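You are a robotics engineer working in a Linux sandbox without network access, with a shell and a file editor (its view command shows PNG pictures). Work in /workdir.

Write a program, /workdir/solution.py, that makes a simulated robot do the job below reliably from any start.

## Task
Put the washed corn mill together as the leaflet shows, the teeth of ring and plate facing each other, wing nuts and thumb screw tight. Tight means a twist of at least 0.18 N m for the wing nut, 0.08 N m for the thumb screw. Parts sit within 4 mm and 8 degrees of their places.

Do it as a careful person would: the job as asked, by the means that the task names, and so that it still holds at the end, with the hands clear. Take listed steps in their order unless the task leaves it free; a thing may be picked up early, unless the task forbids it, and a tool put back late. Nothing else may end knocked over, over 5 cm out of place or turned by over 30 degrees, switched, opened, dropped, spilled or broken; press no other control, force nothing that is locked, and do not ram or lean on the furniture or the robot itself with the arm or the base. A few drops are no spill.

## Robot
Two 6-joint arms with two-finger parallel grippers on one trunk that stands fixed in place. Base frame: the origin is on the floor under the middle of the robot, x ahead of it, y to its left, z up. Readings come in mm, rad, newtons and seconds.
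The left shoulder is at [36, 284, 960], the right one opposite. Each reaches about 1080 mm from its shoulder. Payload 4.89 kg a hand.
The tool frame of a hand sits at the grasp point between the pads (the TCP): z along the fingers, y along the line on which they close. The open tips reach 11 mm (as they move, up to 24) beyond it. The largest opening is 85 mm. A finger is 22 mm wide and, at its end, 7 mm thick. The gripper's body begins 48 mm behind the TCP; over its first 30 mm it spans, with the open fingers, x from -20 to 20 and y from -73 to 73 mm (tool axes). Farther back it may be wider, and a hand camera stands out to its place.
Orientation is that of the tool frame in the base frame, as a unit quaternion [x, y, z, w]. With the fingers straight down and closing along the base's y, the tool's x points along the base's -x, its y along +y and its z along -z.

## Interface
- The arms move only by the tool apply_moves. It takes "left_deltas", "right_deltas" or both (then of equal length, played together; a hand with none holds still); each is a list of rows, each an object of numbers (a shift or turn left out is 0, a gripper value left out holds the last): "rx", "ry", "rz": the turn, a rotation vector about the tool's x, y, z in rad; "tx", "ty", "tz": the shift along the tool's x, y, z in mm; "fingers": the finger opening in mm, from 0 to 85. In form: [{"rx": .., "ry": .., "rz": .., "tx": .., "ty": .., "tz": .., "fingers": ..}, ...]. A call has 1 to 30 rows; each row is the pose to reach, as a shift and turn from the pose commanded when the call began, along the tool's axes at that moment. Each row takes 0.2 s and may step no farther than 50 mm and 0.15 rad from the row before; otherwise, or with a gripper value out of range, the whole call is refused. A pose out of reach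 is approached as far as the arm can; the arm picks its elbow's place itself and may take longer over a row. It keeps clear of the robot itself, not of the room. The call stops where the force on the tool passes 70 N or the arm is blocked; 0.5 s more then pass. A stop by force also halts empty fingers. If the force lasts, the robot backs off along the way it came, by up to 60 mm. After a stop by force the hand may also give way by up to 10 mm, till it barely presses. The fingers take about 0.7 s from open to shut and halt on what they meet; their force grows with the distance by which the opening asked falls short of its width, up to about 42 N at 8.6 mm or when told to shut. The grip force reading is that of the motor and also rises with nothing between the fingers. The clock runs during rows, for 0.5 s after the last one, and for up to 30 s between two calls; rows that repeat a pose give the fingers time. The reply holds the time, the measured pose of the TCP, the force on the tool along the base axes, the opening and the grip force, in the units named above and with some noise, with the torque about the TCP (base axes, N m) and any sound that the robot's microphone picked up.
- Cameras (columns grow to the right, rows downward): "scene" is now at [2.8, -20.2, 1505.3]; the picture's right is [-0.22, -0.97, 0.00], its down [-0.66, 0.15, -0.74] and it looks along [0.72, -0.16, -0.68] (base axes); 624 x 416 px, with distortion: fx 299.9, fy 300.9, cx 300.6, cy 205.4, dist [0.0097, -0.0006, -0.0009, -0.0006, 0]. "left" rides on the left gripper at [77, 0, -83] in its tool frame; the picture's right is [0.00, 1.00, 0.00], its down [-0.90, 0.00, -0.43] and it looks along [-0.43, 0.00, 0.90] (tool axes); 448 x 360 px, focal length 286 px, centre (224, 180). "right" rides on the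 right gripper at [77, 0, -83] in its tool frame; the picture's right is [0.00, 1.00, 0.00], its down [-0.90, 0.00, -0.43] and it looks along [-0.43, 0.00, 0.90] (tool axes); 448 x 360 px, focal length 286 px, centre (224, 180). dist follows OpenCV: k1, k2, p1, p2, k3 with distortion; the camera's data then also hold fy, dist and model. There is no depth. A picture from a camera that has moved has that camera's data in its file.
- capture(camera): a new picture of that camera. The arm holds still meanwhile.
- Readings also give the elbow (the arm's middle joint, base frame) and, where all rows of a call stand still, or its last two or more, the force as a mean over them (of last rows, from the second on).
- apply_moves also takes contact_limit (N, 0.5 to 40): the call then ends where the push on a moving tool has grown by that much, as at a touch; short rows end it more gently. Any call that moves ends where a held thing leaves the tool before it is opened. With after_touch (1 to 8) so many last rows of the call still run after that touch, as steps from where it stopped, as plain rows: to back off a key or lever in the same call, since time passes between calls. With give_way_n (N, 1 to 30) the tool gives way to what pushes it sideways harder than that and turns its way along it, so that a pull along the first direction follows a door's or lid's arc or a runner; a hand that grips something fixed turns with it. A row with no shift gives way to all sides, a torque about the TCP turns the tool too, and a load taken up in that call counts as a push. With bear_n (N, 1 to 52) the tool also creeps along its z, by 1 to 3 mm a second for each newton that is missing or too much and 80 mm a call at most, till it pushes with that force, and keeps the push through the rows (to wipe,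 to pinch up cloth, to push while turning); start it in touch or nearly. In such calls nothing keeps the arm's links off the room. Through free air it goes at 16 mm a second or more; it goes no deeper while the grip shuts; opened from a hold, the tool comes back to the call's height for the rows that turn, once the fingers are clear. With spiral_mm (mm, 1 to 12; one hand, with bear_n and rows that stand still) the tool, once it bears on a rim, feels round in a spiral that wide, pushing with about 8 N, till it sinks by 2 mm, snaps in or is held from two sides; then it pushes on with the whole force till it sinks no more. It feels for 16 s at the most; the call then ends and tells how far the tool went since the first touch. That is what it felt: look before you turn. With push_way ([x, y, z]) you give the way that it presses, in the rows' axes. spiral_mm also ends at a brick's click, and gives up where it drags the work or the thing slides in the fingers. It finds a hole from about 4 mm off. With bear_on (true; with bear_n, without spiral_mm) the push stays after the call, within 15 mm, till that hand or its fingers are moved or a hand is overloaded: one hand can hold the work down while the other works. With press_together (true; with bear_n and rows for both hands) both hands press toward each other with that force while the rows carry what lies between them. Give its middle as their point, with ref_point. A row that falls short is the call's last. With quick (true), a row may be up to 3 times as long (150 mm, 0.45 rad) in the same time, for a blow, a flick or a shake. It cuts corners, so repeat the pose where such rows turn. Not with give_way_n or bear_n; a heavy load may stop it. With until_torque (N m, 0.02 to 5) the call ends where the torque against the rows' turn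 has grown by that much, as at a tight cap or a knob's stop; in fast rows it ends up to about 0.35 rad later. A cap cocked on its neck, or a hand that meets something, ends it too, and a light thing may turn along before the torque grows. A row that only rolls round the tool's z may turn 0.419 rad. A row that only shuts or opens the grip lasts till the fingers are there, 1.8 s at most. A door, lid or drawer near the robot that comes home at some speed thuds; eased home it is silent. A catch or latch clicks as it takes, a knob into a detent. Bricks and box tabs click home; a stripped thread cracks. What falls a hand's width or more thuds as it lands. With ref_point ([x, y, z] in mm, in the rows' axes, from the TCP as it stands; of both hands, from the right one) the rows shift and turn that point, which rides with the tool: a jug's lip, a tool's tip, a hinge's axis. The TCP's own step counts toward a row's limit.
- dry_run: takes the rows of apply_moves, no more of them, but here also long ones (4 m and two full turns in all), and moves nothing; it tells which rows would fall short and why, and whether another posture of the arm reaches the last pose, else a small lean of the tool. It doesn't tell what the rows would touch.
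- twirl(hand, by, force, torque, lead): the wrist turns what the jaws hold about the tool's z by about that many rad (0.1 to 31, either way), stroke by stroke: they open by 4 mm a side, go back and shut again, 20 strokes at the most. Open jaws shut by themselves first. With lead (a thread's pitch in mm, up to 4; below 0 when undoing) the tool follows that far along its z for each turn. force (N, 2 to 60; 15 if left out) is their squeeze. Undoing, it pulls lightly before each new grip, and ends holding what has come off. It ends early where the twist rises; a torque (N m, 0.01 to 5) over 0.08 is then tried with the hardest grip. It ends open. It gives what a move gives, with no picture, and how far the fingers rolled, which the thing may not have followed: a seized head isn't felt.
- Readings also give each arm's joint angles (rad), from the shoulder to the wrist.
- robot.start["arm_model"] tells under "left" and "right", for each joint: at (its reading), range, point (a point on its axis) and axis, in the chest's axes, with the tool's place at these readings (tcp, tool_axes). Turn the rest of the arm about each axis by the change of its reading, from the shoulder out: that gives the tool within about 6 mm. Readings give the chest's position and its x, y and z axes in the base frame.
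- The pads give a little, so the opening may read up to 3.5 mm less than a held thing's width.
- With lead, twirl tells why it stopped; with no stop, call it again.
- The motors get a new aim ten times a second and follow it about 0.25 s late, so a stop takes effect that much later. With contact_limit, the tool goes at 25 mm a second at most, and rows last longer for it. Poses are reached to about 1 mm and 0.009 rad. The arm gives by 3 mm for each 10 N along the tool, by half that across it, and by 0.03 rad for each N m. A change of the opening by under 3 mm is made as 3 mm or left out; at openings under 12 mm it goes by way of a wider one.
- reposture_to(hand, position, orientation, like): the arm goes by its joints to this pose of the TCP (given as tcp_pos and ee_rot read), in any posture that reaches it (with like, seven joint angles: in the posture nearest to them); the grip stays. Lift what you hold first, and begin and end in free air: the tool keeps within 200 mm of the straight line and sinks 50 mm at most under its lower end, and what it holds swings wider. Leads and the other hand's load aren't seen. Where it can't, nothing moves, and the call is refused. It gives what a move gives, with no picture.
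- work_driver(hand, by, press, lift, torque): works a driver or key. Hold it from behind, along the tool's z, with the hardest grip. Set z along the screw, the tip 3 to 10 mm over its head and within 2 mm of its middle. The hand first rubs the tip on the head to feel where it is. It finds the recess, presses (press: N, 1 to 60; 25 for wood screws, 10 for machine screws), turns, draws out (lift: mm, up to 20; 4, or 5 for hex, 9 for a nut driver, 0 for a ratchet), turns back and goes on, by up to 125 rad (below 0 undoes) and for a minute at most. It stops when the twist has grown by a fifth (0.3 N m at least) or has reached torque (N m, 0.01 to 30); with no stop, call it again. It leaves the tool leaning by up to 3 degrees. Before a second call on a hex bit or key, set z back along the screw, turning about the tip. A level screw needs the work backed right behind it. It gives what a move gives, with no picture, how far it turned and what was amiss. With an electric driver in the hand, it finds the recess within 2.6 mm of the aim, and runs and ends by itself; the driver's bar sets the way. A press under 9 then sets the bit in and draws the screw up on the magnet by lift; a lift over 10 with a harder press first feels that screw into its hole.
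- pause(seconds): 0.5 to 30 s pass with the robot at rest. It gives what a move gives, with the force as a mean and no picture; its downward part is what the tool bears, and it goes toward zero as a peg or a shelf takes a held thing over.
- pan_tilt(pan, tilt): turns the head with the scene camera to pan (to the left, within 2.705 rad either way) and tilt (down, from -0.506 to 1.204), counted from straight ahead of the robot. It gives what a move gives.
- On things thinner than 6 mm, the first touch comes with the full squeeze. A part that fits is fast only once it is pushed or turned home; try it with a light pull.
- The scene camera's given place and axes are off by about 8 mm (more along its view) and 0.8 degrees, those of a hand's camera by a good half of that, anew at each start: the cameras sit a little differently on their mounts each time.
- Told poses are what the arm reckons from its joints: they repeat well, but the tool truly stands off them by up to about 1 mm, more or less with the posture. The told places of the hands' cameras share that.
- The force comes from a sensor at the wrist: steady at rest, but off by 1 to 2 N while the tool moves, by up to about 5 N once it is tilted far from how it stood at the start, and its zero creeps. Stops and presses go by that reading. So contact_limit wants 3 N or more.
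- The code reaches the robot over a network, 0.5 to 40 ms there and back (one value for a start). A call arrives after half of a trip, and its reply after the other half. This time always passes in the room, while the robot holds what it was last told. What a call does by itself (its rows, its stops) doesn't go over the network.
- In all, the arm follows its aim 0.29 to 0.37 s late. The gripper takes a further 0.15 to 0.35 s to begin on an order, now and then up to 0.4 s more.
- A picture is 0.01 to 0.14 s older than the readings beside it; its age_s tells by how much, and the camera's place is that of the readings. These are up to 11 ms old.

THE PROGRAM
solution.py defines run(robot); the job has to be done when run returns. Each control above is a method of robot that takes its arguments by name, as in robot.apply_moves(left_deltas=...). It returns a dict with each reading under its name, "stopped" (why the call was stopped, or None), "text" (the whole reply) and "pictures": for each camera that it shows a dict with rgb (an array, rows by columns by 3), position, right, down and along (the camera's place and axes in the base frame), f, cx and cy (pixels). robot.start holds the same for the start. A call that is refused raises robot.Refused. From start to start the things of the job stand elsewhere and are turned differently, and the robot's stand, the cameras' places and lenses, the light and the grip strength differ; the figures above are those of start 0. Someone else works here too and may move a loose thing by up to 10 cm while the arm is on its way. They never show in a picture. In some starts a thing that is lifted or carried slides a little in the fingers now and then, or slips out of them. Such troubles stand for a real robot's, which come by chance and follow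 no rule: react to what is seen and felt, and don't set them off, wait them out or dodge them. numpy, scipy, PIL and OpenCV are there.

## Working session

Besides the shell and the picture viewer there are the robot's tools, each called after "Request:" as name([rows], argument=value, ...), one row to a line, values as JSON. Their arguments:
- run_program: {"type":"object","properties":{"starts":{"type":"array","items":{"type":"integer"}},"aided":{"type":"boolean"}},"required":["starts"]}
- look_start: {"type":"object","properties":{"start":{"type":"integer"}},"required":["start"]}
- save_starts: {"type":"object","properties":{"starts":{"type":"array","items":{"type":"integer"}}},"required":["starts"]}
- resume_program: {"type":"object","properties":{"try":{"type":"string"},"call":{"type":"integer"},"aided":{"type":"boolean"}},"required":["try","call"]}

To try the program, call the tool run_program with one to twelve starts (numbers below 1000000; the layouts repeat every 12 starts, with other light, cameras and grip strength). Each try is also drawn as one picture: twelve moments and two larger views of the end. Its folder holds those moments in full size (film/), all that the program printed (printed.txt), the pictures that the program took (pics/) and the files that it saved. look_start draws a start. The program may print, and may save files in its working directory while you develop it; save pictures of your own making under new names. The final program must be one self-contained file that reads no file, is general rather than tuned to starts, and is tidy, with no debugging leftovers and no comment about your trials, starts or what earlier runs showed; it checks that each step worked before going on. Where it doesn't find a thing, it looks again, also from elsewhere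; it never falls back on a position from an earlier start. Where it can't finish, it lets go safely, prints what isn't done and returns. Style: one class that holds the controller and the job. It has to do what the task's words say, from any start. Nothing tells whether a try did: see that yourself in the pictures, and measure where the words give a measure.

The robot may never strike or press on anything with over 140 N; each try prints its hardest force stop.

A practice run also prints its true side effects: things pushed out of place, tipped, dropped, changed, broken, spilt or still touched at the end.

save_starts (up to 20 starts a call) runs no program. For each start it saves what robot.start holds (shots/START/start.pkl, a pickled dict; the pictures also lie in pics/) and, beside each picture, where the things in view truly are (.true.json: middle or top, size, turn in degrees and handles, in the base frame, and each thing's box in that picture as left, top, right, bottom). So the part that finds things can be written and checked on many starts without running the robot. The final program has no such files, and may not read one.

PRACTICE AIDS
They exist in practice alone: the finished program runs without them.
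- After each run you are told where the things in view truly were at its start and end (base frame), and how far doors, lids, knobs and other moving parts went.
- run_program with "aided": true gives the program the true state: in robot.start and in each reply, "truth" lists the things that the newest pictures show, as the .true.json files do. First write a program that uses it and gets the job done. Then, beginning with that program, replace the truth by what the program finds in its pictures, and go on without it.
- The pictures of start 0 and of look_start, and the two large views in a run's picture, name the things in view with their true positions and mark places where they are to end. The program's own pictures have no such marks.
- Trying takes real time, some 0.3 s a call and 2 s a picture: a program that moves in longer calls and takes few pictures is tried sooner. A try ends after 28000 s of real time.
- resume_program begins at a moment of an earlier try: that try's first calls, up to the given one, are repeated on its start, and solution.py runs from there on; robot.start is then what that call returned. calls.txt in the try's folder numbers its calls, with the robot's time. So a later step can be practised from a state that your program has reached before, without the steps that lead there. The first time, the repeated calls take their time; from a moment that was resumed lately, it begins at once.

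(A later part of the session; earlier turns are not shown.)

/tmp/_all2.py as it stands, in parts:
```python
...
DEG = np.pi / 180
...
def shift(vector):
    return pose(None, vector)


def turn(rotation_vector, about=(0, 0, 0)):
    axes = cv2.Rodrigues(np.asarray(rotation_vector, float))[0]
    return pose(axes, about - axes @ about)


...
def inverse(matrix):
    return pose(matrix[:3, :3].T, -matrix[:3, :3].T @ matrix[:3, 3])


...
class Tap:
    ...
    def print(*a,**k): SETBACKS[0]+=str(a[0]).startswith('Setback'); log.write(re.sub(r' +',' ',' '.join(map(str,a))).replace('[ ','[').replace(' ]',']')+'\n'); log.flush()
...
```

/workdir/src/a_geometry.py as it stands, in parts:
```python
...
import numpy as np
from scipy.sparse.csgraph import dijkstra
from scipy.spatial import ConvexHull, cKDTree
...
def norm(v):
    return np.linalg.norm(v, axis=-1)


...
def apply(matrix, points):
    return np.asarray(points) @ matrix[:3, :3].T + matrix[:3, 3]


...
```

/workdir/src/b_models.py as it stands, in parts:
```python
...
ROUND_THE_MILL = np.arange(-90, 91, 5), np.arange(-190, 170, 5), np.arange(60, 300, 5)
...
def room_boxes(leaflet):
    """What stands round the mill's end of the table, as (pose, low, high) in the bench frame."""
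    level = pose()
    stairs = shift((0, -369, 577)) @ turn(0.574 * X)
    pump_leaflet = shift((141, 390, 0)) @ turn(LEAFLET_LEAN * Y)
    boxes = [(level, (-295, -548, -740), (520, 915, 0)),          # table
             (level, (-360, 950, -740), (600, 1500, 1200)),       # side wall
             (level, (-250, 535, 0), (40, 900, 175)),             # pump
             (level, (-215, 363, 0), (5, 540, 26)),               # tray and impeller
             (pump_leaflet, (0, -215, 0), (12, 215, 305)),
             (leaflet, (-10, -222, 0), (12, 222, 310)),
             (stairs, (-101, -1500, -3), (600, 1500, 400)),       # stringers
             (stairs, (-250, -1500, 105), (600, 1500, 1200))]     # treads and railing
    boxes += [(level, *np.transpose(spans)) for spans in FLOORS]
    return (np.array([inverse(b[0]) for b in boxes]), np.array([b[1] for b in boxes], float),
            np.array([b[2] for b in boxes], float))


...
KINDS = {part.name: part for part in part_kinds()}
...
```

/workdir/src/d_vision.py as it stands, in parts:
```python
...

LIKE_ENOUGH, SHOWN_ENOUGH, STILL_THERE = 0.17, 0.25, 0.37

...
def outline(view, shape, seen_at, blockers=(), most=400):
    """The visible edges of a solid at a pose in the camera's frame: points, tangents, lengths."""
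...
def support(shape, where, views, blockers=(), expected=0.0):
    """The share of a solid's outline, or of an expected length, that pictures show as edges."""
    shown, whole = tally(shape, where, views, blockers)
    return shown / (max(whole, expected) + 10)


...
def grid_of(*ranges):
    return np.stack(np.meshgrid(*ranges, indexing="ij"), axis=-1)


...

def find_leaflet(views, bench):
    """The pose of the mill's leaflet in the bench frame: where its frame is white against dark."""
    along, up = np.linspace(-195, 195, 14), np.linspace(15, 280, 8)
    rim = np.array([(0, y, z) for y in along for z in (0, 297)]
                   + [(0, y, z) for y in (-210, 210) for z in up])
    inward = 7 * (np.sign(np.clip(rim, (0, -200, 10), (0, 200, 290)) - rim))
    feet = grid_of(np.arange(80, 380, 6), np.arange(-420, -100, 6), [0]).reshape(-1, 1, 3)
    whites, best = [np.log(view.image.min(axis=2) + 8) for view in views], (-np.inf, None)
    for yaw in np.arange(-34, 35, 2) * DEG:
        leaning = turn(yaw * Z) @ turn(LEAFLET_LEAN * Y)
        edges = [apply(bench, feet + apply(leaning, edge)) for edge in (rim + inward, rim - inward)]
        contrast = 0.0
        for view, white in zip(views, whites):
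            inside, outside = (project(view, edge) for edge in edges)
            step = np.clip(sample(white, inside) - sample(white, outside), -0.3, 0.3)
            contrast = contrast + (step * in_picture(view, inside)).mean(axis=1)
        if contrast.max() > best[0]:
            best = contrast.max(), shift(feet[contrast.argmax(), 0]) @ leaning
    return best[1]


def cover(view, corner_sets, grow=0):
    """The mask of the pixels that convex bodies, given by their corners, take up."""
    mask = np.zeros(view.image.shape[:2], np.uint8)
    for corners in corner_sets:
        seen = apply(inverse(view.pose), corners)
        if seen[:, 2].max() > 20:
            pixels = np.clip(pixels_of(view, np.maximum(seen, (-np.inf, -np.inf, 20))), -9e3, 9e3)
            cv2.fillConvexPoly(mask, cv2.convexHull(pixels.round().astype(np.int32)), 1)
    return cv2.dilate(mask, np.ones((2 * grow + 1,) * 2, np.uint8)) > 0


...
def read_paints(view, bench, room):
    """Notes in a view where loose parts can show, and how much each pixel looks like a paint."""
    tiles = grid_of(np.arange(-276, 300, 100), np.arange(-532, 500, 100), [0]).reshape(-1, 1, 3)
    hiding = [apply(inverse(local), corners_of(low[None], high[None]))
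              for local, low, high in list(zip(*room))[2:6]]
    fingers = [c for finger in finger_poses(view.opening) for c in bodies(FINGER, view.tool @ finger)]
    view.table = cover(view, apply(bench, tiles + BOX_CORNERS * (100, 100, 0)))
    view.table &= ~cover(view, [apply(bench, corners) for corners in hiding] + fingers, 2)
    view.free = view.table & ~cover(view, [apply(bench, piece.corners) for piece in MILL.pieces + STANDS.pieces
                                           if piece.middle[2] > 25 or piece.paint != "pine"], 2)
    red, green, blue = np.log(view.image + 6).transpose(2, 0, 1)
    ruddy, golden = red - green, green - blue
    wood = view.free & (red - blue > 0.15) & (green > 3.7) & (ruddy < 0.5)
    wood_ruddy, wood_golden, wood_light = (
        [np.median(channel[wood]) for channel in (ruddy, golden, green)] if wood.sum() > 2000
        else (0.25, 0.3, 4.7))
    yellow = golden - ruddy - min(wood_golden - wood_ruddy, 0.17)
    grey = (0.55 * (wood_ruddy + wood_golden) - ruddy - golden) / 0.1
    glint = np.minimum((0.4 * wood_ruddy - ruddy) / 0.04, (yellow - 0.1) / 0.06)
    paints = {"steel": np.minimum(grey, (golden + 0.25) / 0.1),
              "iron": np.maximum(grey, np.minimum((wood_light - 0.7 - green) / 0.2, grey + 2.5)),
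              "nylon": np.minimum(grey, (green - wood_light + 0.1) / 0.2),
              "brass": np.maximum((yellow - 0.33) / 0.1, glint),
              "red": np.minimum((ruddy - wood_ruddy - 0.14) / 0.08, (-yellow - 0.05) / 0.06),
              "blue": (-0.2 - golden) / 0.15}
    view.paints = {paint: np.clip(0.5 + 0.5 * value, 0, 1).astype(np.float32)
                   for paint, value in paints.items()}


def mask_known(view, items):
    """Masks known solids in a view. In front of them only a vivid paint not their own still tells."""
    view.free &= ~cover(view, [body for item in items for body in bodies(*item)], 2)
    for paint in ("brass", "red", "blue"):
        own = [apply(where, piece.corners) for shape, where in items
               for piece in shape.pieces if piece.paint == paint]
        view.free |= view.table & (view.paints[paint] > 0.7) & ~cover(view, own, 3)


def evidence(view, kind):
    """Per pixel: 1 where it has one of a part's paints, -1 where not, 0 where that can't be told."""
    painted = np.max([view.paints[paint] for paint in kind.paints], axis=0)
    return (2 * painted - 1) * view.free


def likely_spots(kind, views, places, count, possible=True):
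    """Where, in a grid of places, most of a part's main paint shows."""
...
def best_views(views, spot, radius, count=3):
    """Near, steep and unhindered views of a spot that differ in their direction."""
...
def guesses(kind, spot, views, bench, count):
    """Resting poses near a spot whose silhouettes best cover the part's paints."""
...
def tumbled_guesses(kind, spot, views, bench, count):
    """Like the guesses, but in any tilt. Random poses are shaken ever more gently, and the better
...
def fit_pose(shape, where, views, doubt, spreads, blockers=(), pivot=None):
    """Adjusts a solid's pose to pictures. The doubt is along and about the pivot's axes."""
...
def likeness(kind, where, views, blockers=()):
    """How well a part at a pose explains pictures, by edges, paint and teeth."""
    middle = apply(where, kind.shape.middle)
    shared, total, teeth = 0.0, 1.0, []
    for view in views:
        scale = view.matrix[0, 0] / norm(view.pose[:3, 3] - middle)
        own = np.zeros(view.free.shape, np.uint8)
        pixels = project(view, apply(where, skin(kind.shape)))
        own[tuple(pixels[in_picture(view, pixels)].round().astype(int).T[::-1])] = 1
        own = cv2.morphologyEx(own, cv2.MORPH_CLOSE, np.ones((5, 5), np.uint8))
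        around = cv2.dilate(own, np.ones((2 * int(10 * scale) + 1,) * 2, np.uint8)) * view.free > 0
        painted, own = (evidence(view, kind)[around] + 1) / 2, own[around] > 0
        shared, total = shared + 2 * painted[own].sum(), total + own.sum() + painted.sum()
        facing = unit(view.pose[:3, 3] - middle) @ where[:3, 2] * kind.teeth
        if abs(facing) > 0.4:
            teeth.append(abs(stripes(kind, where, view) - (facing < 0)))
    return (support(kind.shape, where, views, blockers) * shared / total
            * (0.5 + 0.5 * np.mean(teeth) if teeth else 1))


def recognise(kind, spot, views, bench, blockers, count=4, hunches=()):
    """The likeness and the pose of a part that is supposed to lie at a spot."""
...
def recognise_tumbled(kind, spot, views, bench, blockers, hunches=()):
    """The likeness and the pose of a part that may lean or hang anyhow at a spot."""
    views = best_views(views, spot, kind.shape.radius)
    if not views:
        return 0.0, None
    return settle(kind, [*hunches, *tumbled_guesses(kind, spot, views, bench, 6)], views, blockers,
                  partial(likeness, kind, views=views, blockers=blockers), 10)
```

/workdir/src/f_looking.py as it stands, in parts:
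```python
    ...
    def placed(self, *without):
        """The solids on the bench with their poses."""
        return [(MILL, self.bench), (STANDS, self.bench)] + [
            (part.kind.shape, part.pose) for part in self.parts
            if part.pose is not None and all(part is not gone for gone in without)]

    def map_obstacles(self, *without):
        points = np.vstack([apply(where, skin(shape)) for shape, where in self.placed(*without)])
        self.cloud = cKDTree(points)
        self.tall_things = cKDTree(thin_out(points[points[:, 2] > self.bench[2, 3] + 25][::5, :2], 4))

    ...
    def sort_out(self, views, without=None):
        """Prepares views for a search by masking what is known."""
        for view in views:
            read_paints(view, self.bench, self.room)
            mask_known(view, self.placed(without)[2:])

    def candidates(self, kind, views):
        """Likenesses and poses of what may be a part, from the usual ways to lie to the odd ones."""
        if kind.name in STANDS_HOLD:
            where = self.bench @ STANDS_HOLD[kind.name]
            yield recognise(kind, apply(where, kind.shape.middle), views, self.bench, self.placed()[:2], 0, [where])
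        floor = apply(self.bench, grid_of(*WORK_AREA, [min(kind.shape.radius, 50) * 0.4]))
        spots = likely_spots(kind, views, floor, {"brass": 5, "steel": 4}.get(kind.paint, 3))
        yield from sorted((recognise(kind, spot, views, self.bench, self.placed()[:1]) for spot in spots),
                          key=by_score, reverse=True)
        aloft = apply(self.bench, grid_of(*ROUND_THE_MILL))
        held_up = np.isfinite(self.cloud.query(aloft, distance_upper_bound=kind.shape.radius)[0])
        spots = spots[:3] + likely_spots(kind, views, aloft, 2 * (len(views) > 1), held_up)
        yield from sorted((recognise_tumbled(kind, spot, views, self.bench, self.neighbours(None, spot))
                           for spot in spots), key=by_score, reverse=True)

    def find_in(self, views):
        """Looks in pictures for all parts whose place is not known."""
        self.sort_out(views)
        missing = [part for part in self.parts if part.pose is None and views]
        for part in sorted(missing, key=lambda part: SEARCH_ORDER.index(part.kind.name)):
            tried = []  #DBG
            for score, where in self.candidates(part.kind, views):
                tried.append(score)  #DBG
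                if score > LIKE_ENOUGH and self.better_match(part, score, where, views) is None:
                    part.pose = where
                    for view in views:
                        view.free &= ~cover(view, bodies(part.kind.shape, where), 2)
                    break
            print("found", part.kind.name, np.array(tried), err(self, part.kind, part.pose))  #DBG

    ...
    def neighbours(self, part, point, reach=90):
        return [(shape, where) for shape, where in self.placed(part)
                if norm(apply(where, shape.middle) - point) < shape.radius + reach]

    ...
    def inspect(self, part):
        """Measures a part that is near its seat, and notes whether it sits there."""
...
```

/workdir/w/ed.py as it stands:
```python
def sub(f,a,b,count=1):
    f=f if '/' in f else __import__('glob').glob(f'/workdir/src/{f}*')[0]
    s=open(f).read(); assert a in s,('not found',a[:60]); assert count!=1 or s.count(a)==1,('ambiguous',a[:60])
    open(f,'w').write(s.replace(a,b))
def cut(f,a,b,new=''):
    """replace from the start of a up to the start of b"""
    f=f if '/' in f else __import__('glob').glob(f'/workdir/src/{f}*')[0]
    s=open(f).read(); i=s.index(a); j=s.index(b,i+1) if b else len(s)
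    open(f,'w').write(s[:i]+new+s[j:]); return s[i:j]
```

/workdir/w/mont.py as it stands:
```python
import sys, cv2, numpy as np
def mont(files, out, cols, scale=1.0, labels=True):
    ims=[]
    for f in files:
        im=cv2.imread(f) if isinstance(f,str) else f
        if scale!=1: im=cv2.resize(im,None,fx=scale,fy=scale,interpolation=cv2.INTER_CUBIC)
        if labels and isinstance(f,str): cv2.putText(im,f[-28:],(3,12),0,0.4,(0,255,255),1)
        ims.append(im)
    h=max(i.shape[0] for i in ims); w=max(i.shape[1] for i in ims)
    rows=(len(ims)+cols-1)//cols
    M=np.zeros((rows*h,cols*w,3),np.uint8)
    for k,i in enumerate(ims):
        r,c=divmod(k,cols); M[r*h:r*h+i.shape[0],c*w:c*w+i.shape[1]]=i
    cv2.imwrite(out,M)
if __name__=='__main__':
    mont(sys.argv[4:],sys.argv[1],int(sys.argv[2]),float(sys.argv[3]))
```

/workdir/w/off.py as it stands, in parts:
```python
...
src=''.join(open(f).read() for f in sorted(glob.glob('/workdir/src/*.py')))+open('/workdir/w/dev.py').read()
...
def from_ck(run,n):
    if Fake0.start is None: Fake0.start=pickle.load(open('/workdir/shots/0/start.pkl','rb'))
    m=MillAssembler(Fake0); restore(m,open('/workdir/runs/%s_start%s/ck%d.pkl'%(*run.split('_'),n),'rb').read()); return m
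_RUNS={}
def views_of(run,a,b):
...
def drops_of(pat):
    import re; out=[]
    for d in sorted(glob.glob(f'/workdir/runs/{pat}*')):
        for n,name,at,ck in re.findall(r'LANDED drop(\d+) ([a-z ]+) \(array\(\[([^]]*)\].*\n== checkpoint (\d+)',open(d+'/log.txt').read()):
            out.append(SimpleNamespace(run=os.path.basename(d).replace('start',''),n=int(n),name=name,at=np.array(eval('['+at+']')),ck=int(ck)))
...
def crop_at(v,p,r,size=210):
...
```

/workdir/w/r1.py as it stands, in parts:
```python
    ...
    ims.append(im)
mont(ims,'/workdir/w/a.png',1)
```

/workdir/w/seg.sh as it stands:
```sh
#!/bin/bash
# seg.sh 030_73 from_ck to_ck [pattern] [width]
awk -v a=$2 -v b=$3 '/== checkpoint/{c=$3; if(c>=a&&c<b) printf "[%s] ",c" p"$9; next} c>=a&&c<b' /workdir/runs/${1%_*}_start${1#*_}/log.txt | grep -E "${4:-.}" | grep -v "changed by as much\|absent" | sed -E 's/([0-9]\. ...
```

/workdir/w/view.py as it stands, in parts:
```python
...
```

```bash
cd /workdir && sed -i 's/^from scipy.sparse.csgraph import dijkstra/from scipy.ndimage import gaussian_filter\n&/' src/a_geometry.py && cat > w/d2.py <<'E'
# find_in on the LOOK views of a t10 run, and best false score with the part masked
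exec(open('/workdir/w/off.py').read())
D=drops_of(sys.argv[1]); idx=range(len(D)) if sys.argv[2]=='all' else eval('['+sys.argv[2]+']'); ims=[]
for i in idx:
    d=D[i]; o=[]
    if d.at[2]<0: continue
    m=from_ck(d.run,d.ck); k=KINDS[d.name]; at=apply(m.bench,d.at); t=time.time()
    p=([p for p in m.parts if p.kind is k and p.pose is None]+[p for p in m.parts if p.kind is k and not p.fitted])[0]; good=None
    for nv in (1,3):
        V=views_of(d.run,d.n,d.ck)[:nv]; p.pose=None; m.map_obstacles(); m.sort_out(V); r='--'
        for n,(s,W) in enumerate(m.candidates(k,V)):
            if s>LIKE_ENOUGH: e=norm(apply(W,k.shape.middle)-at); r='%d:%.2f e%.0f'%(n,s,e); good=W if e<8 else good; break
        o.append(r)
    if good is not None:
        p.pose=good
        for nv in (1,3):
            m.sort_out(V[:nv]); o.append('%.2f'%max([s for s,_ in m.candidates(k,V[:nv])],default=0))
    print(i,d.name[:5],' | '.join(o),'%.0fs'%(time.time()-t),flush=True)
E
export OMP_NUM_THREADS=1; (python w/d2.py 030 '*range(0,34)' > /tmp/o1 2>&1 & python w/d2.py 030 '*range(34,68)' > /tmp/o2 2>&1; wait); cat /tmp/o1 /tmp/o2
```

```text
0 auger 0:0.56 e142 | 0:0.19 e486 1s
1 ring 1:0.53 e1 | 1:0.62 e1 | 0.29 | 0.38 5s
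2 ring 1:0.54 e1 | 1:0.64 e1 | 0.40 | 0.47 3s
3 plate 0:0.65 e4 | 0:0.58 e1 | 0.34 | 0.39 7s
4 plate 0:0.53 e3 | 0:0.56 e1 | 0.33 | 0.34 5s
5 colla 0:0.24 e123 | 0:0.20 e115 1s
6 colla 0:0.55 e1 | 0:0.58 e1 | 0.30 | 0.25 4s
7 cup 0:0.72 e4 | 0:0.66 e1 | 0.00 | 0.84 3s
8 yoke 0:0.76 e1 | 0:0.63 e1 | 0.12 | 0.30 14s
9 yoke 0:0.25 e109 | 0:0.22 e317 6s
10 space 0:0.63 e2 | 0:0.57 e1 | 0.17 | 0.10 3s
11 lid 0:0.48 e4 | 0:0.46 e1 | 0.00 | 0.00 2s
12 crank 1:0.41 e2 | 1:0.37 e0 | 0.08 | 0.13 13s
13 crank 1:0.37 e2 | 1:0.43 e1 | 0.00 | 0.00 3s
14 lid -- | 0:0.43 e2 | 0.00 | 0.00 3s
15 thumb 0:0.44 e2 | 0:0.41 e1 | 0.12 | 0.09 4s
16 thumb 0:0.47 e2 | 0:0.45 e1 | 0.16 | 0.11 4s
17 hoppe 0:0.68 e1 | 0:0.58 e1 | 0.00 | 0.00 3s
18 hoppe 0:0.45 e1 | 0:0.49 e1 | 0.00 | 0.25 4s
19 cup 0:0.59 e1 | 0:0.60 e1 | 0.41 | 0.64 4s
20 auger 0:0.35 e157 | 4:0.45 e4 | 0.17 | 0.24 6s
21 ring 1:0.31 e61 | 1:0.43 e1 | 0.31 | 0.22 4s
22 plate 0:0.42 e2 | 0:0.50 e1 | 0.39 | 0.39 7s
23 colla 0:0.53 e2 | 0:0.52 e2 | 0.23 | 0.23 3s
24 yoke 0:0.59 e1 | 0:0.45 e1 | 0.00 | 0.37 11s
25 yoke 0:0.25 e135 | 0:0.21 e145 6s
26 wing  0:0.51 e5 | 0:0.50 e1 | 0.10 | 0.18 6s
27 wing  0:0.60 e1 | 0:0.59 e1 | 0.00 | 0.00 2s
28 space 0:0.67 e2 | 0:0.65 e1 | 0.06 | 0.07 2s
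29 space 0:0.56 e2 | 0:0.53 e1 | 0.13 | 0.09 2s
30 lid -- | 0:0.39 e1 | 0.00 | 0.00 3s
31 hoppe 0:0.59 e4 | 0:0.57 e0 | 0.00 | 0.08 5s
32 crank 1:0.42 e2 | 1:0.39 e1 | 0.01 | 0.00 4s
33 crank 1:0.50 e0 | 1:0.42 e1 | 0.00 | 0.00 4s
34 thumb 0:0.55 e3 | 0:0.48 e1 | 0.14 | 0.10 4s
35 thumb 0:0.51 e2 | 0:0.46 e2 | 0.16 | 0.33 4s
36 hoppe -- | 4:0.21 e265 7s
37 lid 0:0.34 e35 | 0:0.49 e1 | 0.00 | 0.07 3s
38 auger 0:0.40 e3 | 0:0.42 e4 | 0.00 | 0.00 4s
39 ring 1:0.23 e61 | 1:0.25 e62 1s
40 ring 1:0.54 e2 | 4:0.29 e172 | 0.09 | 0.29 8s
41 yoke 0:0.66 e2 | 0:0.62 e1 | 0.29 | 0.23 19s
42 wing  0:0.49 e1 | 0:0.41 e2 | 0.07 | 0.08 5s
43 wing  0:0.52 e1 | 0:0.48 e1 | 0.52 | 0.41 5s
44 wing  0:0.38 e2 | 0:0.49 e1 | 0.36 | 0.26 5s
45 wing  0:0.58 e1 | 0:0.56 e0 | 0.27 | 0.44 4s
47 cup 0:0.43 e10 | 0:0.50 e1 | 0.50 | 0.59 4s
48 cup 0:0.42 e4 | 0:0.52 e1 | 0.54 | 0.61 4s
49 auger 0:0.29 e148 | 0:0.20 e359 1s
50 ring 1:0.61 e1 | 1:0.60 e1 | 0.42 | 0.34 5s
51 ring 1:0.53 e2 | 1:0.58 e1 | 0.64 | 0.67 5s
52 plate 0:0.58 e5 | 0:0.59 e1 | 0.27 | 0.45 6s
53 plate 0:0.57 e2 | 0:0.59 e1 | 0.18 | 0.31 6s
54 yoke 0:0.24 e120 | 0:0.20 e327 5s
55 wing  0:0.52 e1 | 0:0.50 e1 | 0.00 | 0.05 4s
56 wing  0:0.63 e1 | 0:0.56 e1 | 0.05 | 0.06 6s
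57 wing  0:0.49 e2 | 0:0.53 e1 | 0.50 | 0.50 4s
58 crank -- | -- 2s
59 crank 1:0.46 e2 | 1:0.47 e1 | 0.00 | 0.00 3s
60 thumb 0:0.53 e1 | 0:0.49 e1 | 0.42 | 0.37 5s
61 thumb 0:0.51 e1 | 0:0.46 e1 | 0.20 | 0.20 3s
62 hoppe 0:0.54 e2 | 0:0.56 e1 | 0.00 | 0.00 3s
63 hoppe 4:0.17 e232 | 0:0.17 e299 3s
64 lid 3:0.39 e283 | 0:0.26 e337 2s
65 cup 0:0.44 e1 | 0:0.58 e1 | 0.62 | 0.66 6s
66 auger 0:0.59 e7 | 0:0.53 e3 | 0.00 | 0.39 4s
67 cup 0:0.35 e8 | 0:0.54 e1 | 0.65 | 0.68 3s
```

```bash
cd /workdir && cat > w/d3.py <<'E'
# shows the best false candidate
exec(open('/workdir/w/off.py').read())
D=drops_of(sys.argv[1]); idx=eval('['+sys.argv[2]+']'); ims=[]
for i in idx:
    d=D[i]; m=from_ck(d.run,d.ck); k=KINDS[d.name]; at=apply(m.bench,d.at)
    p=([p for p in m.parts if p.kind is k and p.pose is None]+[p for p in m.parts if p.kind is k and not p.fitted])[0]
    V=views_of(d.run,d.n,d.ck); p.pose=None; m.map_obstacles(); m.sort_out(V)
    C=list(m.candidates(k,V)); good=[W for s,W in C if W is not None and norm(apply(W,k.shape.middle)-at)<8]
    if good: p.pose=good[0]; m.sort_out(V); C=list(m.candidates(k,V))
    n=int(np.argmax([c[0] for c in C])); s,W=C[n]; c=apply(W,k.shape.middle); B=best_views(V,c,k.shape.radius) or V
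    print(i,d.name,n,len(C),round(s,2),apply(inverse(m.bench),c).round(),'true',d.at,len(B),'unknown',[q.kind.name for q in m.parts if q.pose is None])
    v=B[0]; im,M=crop_at(v,c,k.shape.radius*1.3,240)
    for q in outline(v,k.shape,inverse(v.pose)@W,most=150).pixels@M[:,:2].T+M[:,2]: cv2.circle(im,tuple(q.astype(int)),1,(0,255,0),-1)
    fr=cv2.warpAffine(v.free.astype(np.uint8),M,(240,240)); im[cv2.Canny(fr*255,50,100)>0]=(255,0,255); cv2.putText(im,str(i),(2,14),0,.5,(0,255,255)); ims.append(im)
ims+=[0*ims[0]]*(-len(ims)%5); cv2.imwrite('/workdir/w/a.png',np.vstack([np.hstack(ims[j:j+5]) for j in range(0,len(ims),5)]))
E
OMP_NUM_THREADS=1 python w/d3.py 030 0,2,3,5,7,8,9,22,24,35,39,43,45,51,57,60,64,66,36,18
```

```text
0 auger 4 9 0.28 [ 26. -54.  95.] true [  1. -50. 149.] 2 unknown ['auger']
2 ring 4 7 0.47 [ 21. 101.   7.] true [-111.  192.    3.] 3 unknown []
3 plate 3 8 0.39 [-154.  228.   29.] true [-47. 121.   9.] 3 unknown ['ring']
5 collar 5 10 0.21 [-86.  13.  17.] true [-144.  115.    8.] 2 unknown ['collar']
7 cup 2 4 0.84 [-81.  11.  19.] true [-84.  17.  24.] 1 unknown []
8 yoke 3 8 0.3 [209. 165.  56.] true [-22. 219.  18.] 1 unknown ['cup']
9 yoke 4 9 0.54 [  0.  44. 144.] true [  0.  72. 144.] 2 unknown ['yoke']
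22 plate 3 8 0.39 [-83. 148.  43.] true [-74. -36.  17.] 3 unknown []
24 yoke 4 7 0.37 [235. 204.  45.] true [ 14. 241.  25.] 3 unknown []
35 thumb screw 0 10 0.33 [223.  68.   6.] true [ -23. -127.   14.] 1 unknown ['lid']
39 ring 4 9 0.27 [ -0. 141.  19.] true [-60.  90.  29.] 3 unknown ['auger', 'ring']
43 wing nut 5 8 0.41 [-91. 149.  18.] true [-134.  210.    7.] 3 unknown []
45 wing nut 5 8 0.44 [-80. 161.   3.] true [-121.   46.    7.] 3 unknown []
51 ring 4 9 0.67 [-77. 177.  39.] true [ 10. 180.   3.] 1 unknown []
57 wing nut 5 8 0.5 [-73. 205.  17.] true [-173.  -96.   15.] 3 unknown []
60 thumb screw 5 10 0.37 [-174.  -95.   18.] true [ -71. -263.    6.] 2 unknown []
64 lid 3 8 0.41 [ 12. -31. 223.] true [ -1. -46. 262.] 1 unknown ['thumb screw', 'lid']
66 auger 3 6 0.39 [237. -65.  32.] true [ -3. 123.  19.] 2 unknown []
36 hopper 4 9 0.21 [ 136. -206.   53.] true [  0. -45. 213.] 1 unknown ['hopper']
18 hopper 0 7 0.25 [-241. -339.   40.] true [ -85. -136.   31.] 1 unknown ['yoke']
```

View /workdir/w/a.png

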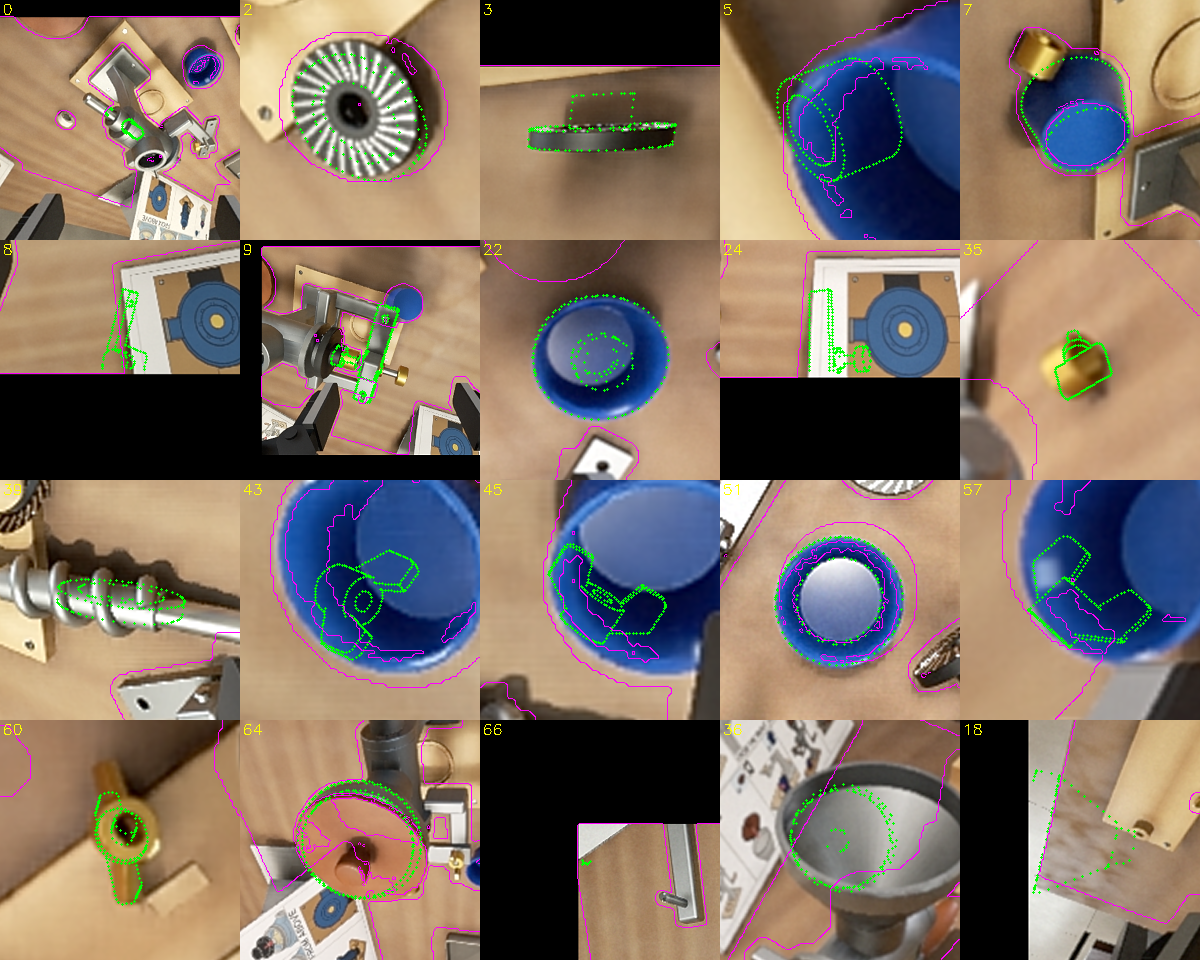

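```bash
cd /workdir && grep -h "^examined" runs/02[679]*/log.txt runs/030*/log.txt | python -c "
import sys,re,collections
D=collections.defaultdict(list)
for l in sys.stdin:
    m=re.match(r'examined ([a-z ]+) (\d) ([\d.]+)',l); D[m[1]].append(float(m[3]))
for k,v in D.items(): v=sorted(v); print(k,len(v),v[:9],v[len(v)//2])
"; cat > /tmp/q.py <<'E'
exec(open('/workdir/w/off.py').read())
import inspect
s=inspect.getsource(find_leaflet) if 0 else src[src.index('def find_leaflet'):src.index('def cover')]
exec(s.replace('np.arange(80, 380, 6), np.arange(-420, -100, 6)','np.arange(80, 300, 4), np.arange(300, 500, 4)'))
for r in ('030_72','030_73','030_79','030_81','030_82','029_62','029_64','029_68'):
    V=views_of(r,0,60); b=_RUNS['/workdir/runs/%s_start%s'%tuple(r.split('_'))][2]['bench']; L=find_leaflet(V,b); print(r,len(V),L[:3,3],np.arctan2(-L[0,1],L[1,1])/DEG)
E
OMP_NUM_THREADS=1 python /tmp/q.py
```

```text
auger 35 [0.3, 0.31, 0.31, 0.32, 0.32, 0.32, 0.33, 0.33, 0.33] 0.37
ring 44 [0.0, 0.0, 0.04, 0.06, 0.16, 0.19, 0.2, 0.24, 0.24] 0.38
plate 106 [0.0, 0.0, 0.0, 0.0, 0.0, 0.0, 0.0, 0.0, 0.02] 0.53
collar 79 [0.0, 0.0, 0.0, 0.0, 0.0, 0.0, 0.0, 0.0, 0.0] 0.58
yoke 52 [0.0, 0.0, 0.0, 0.01, 0.04, 0.06, 0.09, 0.13, 0.13] 0.61
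wing nut 74 [0.0, 0.14, 0.14, 0.31, 0.36, 0.38, 0.39, 0.43, 0.43] 0.56
spacer 14 [0.57, 0.62, 0.71, 0.72, 0.72, 0.74, 0.76, 0.77, 0.79] 0.77
lid 19 [0.33, 0.36, 0.36, 0.37, 0.38, 0.38, 0.41, 0.41, 0.42] 0.44
crank 29 [0.3, 0.31, 0.32, 0.35, 0.35, 0.35, 0.35, 0.36, 0.36] 0.42
thumb screw 37 [0.0, 0.0, 0.01, 0.01, 0.02, 0.02, 0.08, 0.1, 0.12] 0.48
hopper 16 [0.38, 0.46, 0.52, 0.57, 0.58, 0.6, 0.6, 0.62, 0.64] 0.64
cup 31 [0.32, 0.43, 0.45, 0.47, 0.49, 0.5, 0.5, 0.5, 0.5] 0.52
030_72 22 [144. 384.   0.] -0.0
030_73 22 [144. 388.   0.] -0.0
030_79 21 [144. 388.   0.] -0.0
030_81 22 [144. 384.   0.] -0.0
030_82 22 [144. 388.   0.] -0.0
029_62 22 [148. 392.   0.] -0.0
029_64 22 [144. 384.   0.] -0.0
029_68 22 [144. 384.   0.] -0.0
```

```bash
cd /workdir && cat > /tmp/e1.py <<'E'
exec(open('/workdir/w/ed.py').read())
sub('b_','shift((141, 390, 0))','shift((142, 386, 0))')
cut('d_','''    paints = {"steel"''','def mask_known','''    paints = {"steel": grey,
              "iron": np.maximum(grey, np.minimum((wood_light - 0.7 - green) / 0.2, grey + 2.5)),
              "nylon": np.minimum(grey, (green - wood_light + 0.1) / 0.2),
              "brass": np.maximum((yellow - 0.33) / 0.1, glint),
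              "red": np.minimum((ruddy - wood_ruddy - 0.14) / 0.08, (-yellow - 0.05) / 0.06)}
    paints = {paint: np.minimum(value, (golden + 0.25) / 0.1) for paint, value in paints.items()}
    paints["blue"] = (-0.2 - golden) / 0.15
    view.paints = {paint: np.clip(0.5 + 0.5 * value, 0, 1).astype(np.float32)
                   for paint, value in paints.items()}


''')
sub('d_','''        painted, own = (evidence(view, kind)[around] + 1) / 2, own[around] > 0
        shared, total = shared + 2 * painted[own].sum(), total + own.sum() + painted.sum()
''','''        painted, masked, own = (evidence(view, kind)[around] + 1) / 2, own[~around].sum(), own[around] > 0
        shared, total = shared + 2 * painted[own].sum(), total + own.sum() + painted.sum() + 0.4 * masked
''')
sub('d_','LIKE_ENOUGH, SHOWN_ENOUGH, STILL_THERE = 0.17, 0.25, 0.37','''LIKE_ENOUGH, PLAINLY_LIKE = 0.17, 0.33  # likenesses
SHOWN_ENOUGH, STILL_THERE = 0.25, 0.37  # shares of an outline''')
cut('f_','''        yield from sorted((recognise(kind, spot''','    def find_in','''        found = sorted((recognise(kind, spot, views, self.bench, self.placed()[:1]) for spot in spots),
                       key=by_score)
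        while found and found[-1][0] > PLAINLY_LIKE:
            yield found.pop()
        aloft = apply(self.bench, grid_of(*ROUND_THE_MILL))
        held_up = np.isfinite(self.cloud.query(aloft, distance_upper_bound=kind.shape.radius)[0])
        found += [recognise_tumbled(kind, spot, views, self.bench, self.neighbours(None, spot))
                  for spot in spots[:3] + likely_spots(kind, views, aloft, 2 * (len(views) > 1), held_up)]
        yield from sorted(found, key=by_score, reverse=True)

''')
E
python /tmp/e1.py; export OMP_NUM_THREADS=1; (python w/d2.py 030 '*range(0,34)' > /tmp/o1 2>&1 & python w/d2.py 030 '*range(34,68)' > /tmp/o2 2>&1; wait); cat /tmp/o1 /tmp/o2 | grep -E "e[0-9]{2}|--|\| 0\.(1[7-9]|[2-9])"
```

```text
0 auger 0:0.36 e142 | 0:0.27 e101 4s
2 ring 1:0.54 e1 | 1:0.64 e1 | 0.05 | 0.23 3s
3 plate 0:0.65 e4 | 0:0.58 e1 | 0.34 | 0.39 7s
4 plate 0:0.53 e3 | 0:0.56 e1 | 0.05 | 0.20 5s
5 colla -- | 0:0.48 e1 | 0.05 | 0.13 4s
8 yoke 0:0.76 e1 | 0:0.63 e1 | 0.12 | 0.27 14s
9 yoke 0:0.35 e87 | 0:0.43 e28 11s
10 space 0:0.63 e2 | 0:0.57 e1 | 0.17 | 0.10 2s
14 lid -- | 0:0.43 e2 | 0.00 | 0.00 3s
18 hoppe 0:0.45 e1 | 0:0.48 e1 | 0.00 | 0.23 5s
20 auger 0:0.28 e145 | 0:0.21 e325 5s
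21 ring 1:0.37 e12 | 1:0.43 e1 | 0.15 | 0.15 4s
24 yoke 0:0.59 e1 | 0:0.45 e1 | 0.00 | 0.23 11s
25 yoke 0:0.33 e141 | 0:0.27 e39 11s
30 lid -- | 0:0.39 e1 | 0.00 | 0.00 3s
35 thumb 0:0.51 e2 | 0:0.46 e2 | 0.16 | 0.33 4s
36 hoppe -- | 0:0.20 e265 7s
37 lid 0:0.34 e35 | 0:0.48 e1 | 0.00 | 0.02 3s
39 ring 1:0.28 e75 | 1:0.27 e79 5s
40 ring 1:0.53 e2 | -- | 0.08 | 0.08 7s
41 yoke 0:0.66 e2 | 0:0.62 e1 | 0.29 | 0.24 20s
47 cup 0:0.43 e10 | 0:0.50 e1 | 0.00 | 0.00 2s
49 auger 0:0.32 e90 | 0:0.34 e73 5s
50 ring 1:0.61 e1 | 1:0.58 e1 | 0.18 | 0.10 5s
52 plate 0:0.58 e5 | 0:0.57 e2 | 0.18 | 0.19 6s
54 yoke 0:0.29 e109 | 0:0.41 e27 11s
57 wing  0:0.50 e2 | 0:0.53 e1 | 0.12 | 0.26 4s
58 crank -- | -- 2s
60 thumb 0:0.53 e1 | 0:0.49 e1 | 0.42 | 0.37 5s
61 thumb 0:0.51 e1 | 0:0.46 e1 | 0.20 | 0.24 4s
63 hoppe -- | 0:0.21 e41 6s
64 lid -- | 0:0.33 e112 4s
66 auger 0:0.59 e7 | 0:0.48 e3 | 0.00 | 0.33 4s
```

```bash
cd /workdir && grep -E "^examined [a-z ]+ [0-9] 0\.(1[5-9]|2)" runs/02[679]*/log.txt runs/030*/log.txt | sed -E 's/runs.|_start|.log.txt:examined//g' | cut -c1-130; w/seg.sh 030_79 60 140 'DROP|LANDED|inspect|Setback|found|examined|checkpoint' 150 | head -40;
```

```text
02636 yoke 2 0.15 at [-8. 263.7 15.9] up [0.02 -0.12 0.99] err [-17.5 -26.8 -1.1]
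02638 ring 2 0.19 at [-206.9 21.8 35.9] up [-0.06 1. 0.] err [0.2 0.6 -1.1]
02638 plate 2 0.29 at [-80. 313.1 27.3] up [0.86 0.51 0.] err [-0.1 -0.4 -0.6]
02638 plate 2 0.29 at [0.8 10.9 140.9] up [1. 0.04 0.05] err [1. -12.9 -7.1]
02639 ring 2 0.24 at [-206.5 22. 36.2] up [-0.04 1. 0.01] err [0.1 0.9 -0.3]
02639 plate 2 0.28 at [-109.4 140. 27.5] up [1. 0.08 -0.] err [-0.8 -0.2 0.]
02639 plate 2 0.29 at [-110. 139.9 27.5] up [1. 0.09 -0.01] err [-0.3 -0.3 0.]
02639 plate 2 0.22 at [179.7 -353. 30.] up [0.99 -0.01 0.13] err [179. -385.3 -117.4]
02639 plate 2 0.2 at [176.8 -340.6 31.4] up [1. -0.01 0.03] err [176.1 -373. -116.1]
02643 ring 2 0.2 at [-206.9 21.3 36.1] up [-0.06 1. 0.] err [-0.3 0.5 -0.6]
02965 ring 2 0.24 at [-207.3 21.8 36.4] up [-0.05 1. -0.]
02965 ring 2 0.16 at [32.5 81.5 30.8] up [1. 0.01 -0.02]
03073 plate 2 0.19 at [-87.6 149.9 8.5] up [-0.05 0.27 0.96] err [-13.4 185.9 -8.3]
03073 plate 2 0.24 at [-84.5 143.3 31.8] up [1. -0.01 -0.01] err [-10.3 179.4 14.9]
03079 ring 2 0.24 at [3.1 28.3 40.8] up [1. 0. -0.] err [0.4 0.8 0.1]
03079 ring 2 0.26 at [3.3 27.9 40.3] up [1. 0.04 0.01] err [0.6 0.4 -0.4]
[60 p3] LANDED drop60 auger (array([-115., 282., 16]), [188.0, 31.0, 32.0], 37) 
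[67 p3] found auger [0 0.28 0.39 0.28 0.01] at [-114.5 280.2 11.3] up [1 -0.01 0.07] err [0.1 -2.2 -4.4]
examined auger 2 0.33 at [-115.1 307.9 13.7] up [1 0.01 -0.03] err [-0.4 25.6 -2]
examined auger 2 0.3 at [-113.2 305.4 16.6] up [1 0.01 -0.06] err [1.5 23.1 0.9]
DROP auger from [0 81 150]
Setback: the auger slipped out of the fingers.
Setback: the left arm cannot get out of the way.
[95 p10]  inspect 2 0.08 0.08 mill 0.58 [2.09 129.61 1.36] [0.09 0 0.47] at [2.1 76.1 150.9] up [0.96 0.26 0] err [-0.5 -56.4 131.2]
found auger [0 0] 
found auger [0 0.41 0.34 0.41 0.07] at [2.5 132.7 18.3] up [1 0 0] err [0 0.2 -1.4]
examined auger 2 0.44 at [3 135.3 18.5] up [0.99 0.02 0.15] err [0.4 2.8 -1.2]
Setback: the auger slipped out of the fingers.
[125 p15] examined ring 2 0.3 at [-206.9 21.4 36.3] up [-0.04 1 0] err [0.3 0.2 -0.4]
DROP ring from [-85 88 161]
Setback: the ring slipped out of the fingers.
```

```bash
cd /workdir && grep -E "checkpoint" runs/030_start79/log.txt | head -8 | cut -c1-50; cat > w/x1.py <<'E'
exec(open('/workdir/w/off.py').read())
def sheet(V,k,W,r=None,size=400,paint=True):
    ims=[]; c=apply(W,k.shape.middle)
    for v in V:
        im,M=crop_at(v,c,r or k.shape.radius,size)
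        for q in outline(v,k.shape,inverse(v.pose)@W,most=200).pixels@M[:,:2].T+M[:,2]: cv2.circle(im,tuple(q.astype(int)),1,(0,255,0),-1)
        if paint: im=np.vstack([im,cv2.cvtColor(cv2.warpAffine((evidence(v,k)*127+128).astype(np.uint8),M,(size,size)),cv2.COLOR_GRAY2BGR)])
        ims.append(im)
    cv2.imwrite('/workdir/w/a.png',np.hstack(ims))
E
cat > /tmp/q.py <<'E'
exec(open('/workdir/w/x1.py').read())
m=from_ck('030_79',67); V=views_of('030_79',67,82); print([v.n for v in V]); k=KINDS['auger']; p=m.parts[0]
V=V[2:6]; m.sort_out(V,p); spot=apply(m.bench,(-115,282,16))
for W in (V[:2],V[2:]):
  a=recognise(k,spot,W,m.bench,m.neighbours(p,spot)); b=recognise_tumbled(k,spot,W,m.bench,m.neighbours(p,spot),[a[1],turn(np.pi*Z,spot)@a[1]])
  for s,T in (a,b): print(s,T[:3,3]-spot,T[:3,2])
sheet(V,k,b[1],size=300)
E
OMP_NUM_THREADS=1 python /tmp/q.py
```

```text
== checkpoint 44 clock 93.1 cpu 29 pic 0 MB 220
== checkpoint 60 clock 152.2 cpu 32 pic 3 MB 223
== checkpoint 67 clock 163.2 cpu 32 pic 3 MB 223
== checkpoint 95 clock 214.6 cpu 36 pic 10 MB 223
== checkpoint 95 clock 214.6 cpu 46 pic 10 MB 223
== checkpoint 125 clock 294.5 cpu 54 pic 15 MB 225
== checkpoint 125 clock 294.5 cpu 54 pic 15 MB 225
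== checkpoint 142 clock 344.1 cpu 59 pic 18 MB 227
[69, 71, 73, 75, 77, 79]
0.31925350295958443 [ 0.07 24.37 -2.2 ] [ 0.08 -1.   -0.03]
0.3204028773225699 [-0.03 26.22 -2.23] [ 0.08 -1.   -0.03]
0.24539245947440003 [ 4.19 65.37 -6.77] [-0.01 -1.    0.05]
0.27339655382493594 [ 4.36 51.36 -5.59] [-0.01 -1.    0.05]
```

View /workdir/w/a.png

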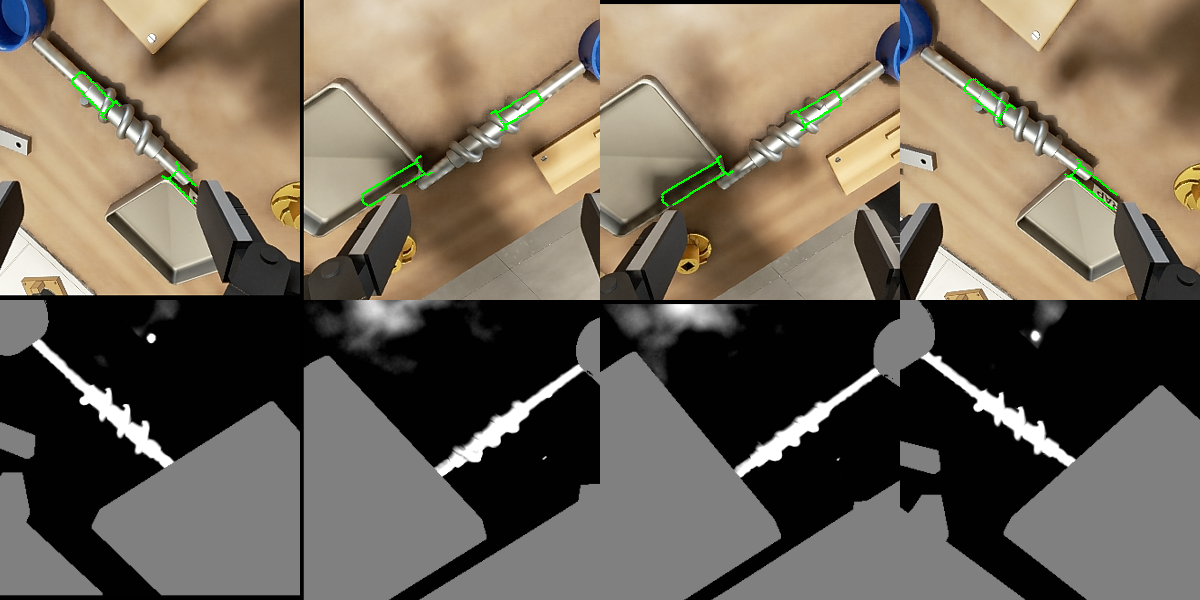

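```bash
cd /workdir && cat >> /tmp/q.py <<'E'
T=recognise(k,spot,V[:2],m.bench,m.neighbours(p,spot))[1]; bl=m.neighbours(p,spot)
for W in (V[:2],V[2:]):
 for F in (T,turn(np.pi*Z,T[:3,3])@T):
  o=[]
  for a in range(-20,50,8):
    U=fit_pose(k.shape,shift(a*T[:3,2])@F,W,(4,4,4,.05,.05,.05),(5,3,2,1.2,.8),bl); o.append('%.0f:%.2f/%.2f'%((U[:3,3]-spot)[1],likeness(k,U,W,bl),support(k.shape,U,W,bl)))
  print(F[1,2].round(),*o)
 print([((U[:3,3]-spot)[1].round(),U[1,2].round()) for U in guesses(k,spot,W,m.bench,4)+tumbled_guesses(k,spot,W,m.bench,6)].__str__().replace('np.float64',''))
E
OMP_NUM_THREADS=1 python /tmp/q.py | tail -6
```

```text
-1.0 49:0.26/0.41 45:0.27/0.42 26:0.33/0.47 24:0.32/0.46 4:0.31/0.43 4:0.31/0.43 -2:0.30/0.43 -11:0.26/0.37 -13:0.24/0.35
1.0 41:0.22/0.36 38:0.25/0.38 26:0.26/0.40 25:0.28/0.42 19:0.30/0.44 -2:0.39/0.53 -2:0.39/0.54 -10:0.32/0.44 -16:0.29/0.41
[((62.0), (1.0)), ((22.0), (-1.0)), ((62.0), (-1.0)), ((62.0), (-1.0)), ((69.0), (1.0)), ((62.0), (-1.0)), ((73.0), (-1.0)), ((49.0), (1.0)), ((86.0), (-1.0)), ((84.0), (1.0))]
-1.0 49:0.27/0.42 44:0.26/0.40 24:0.28/0.40 23:0.32/0.46 8:0.32/0.46 2:0.31/0.44 2:0.30/0.44 -13:0.23/0.34 -14:0.23/0.35
1.0 44:0.24/0.38 36:0.26/0.40 27:0.27/0.41 24:0.28/0.42 18:0.31/0.46 -3:0.41/0.57 -3:0.41/0.57 -13:0.32/0.44 -18:0.30/0.43
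[((62.0), (1.0)), ((62.0), (1.0)), ((62.0), (-1.0)), ((62.0), (-1.0)), ((91.0), (-1.0)), ((72.0), (1.0)), ((75.0), (-1.0)), ((71.0), (1.0)), ((80.0), (-1.0)), ((57.0), (-1.0))]
```

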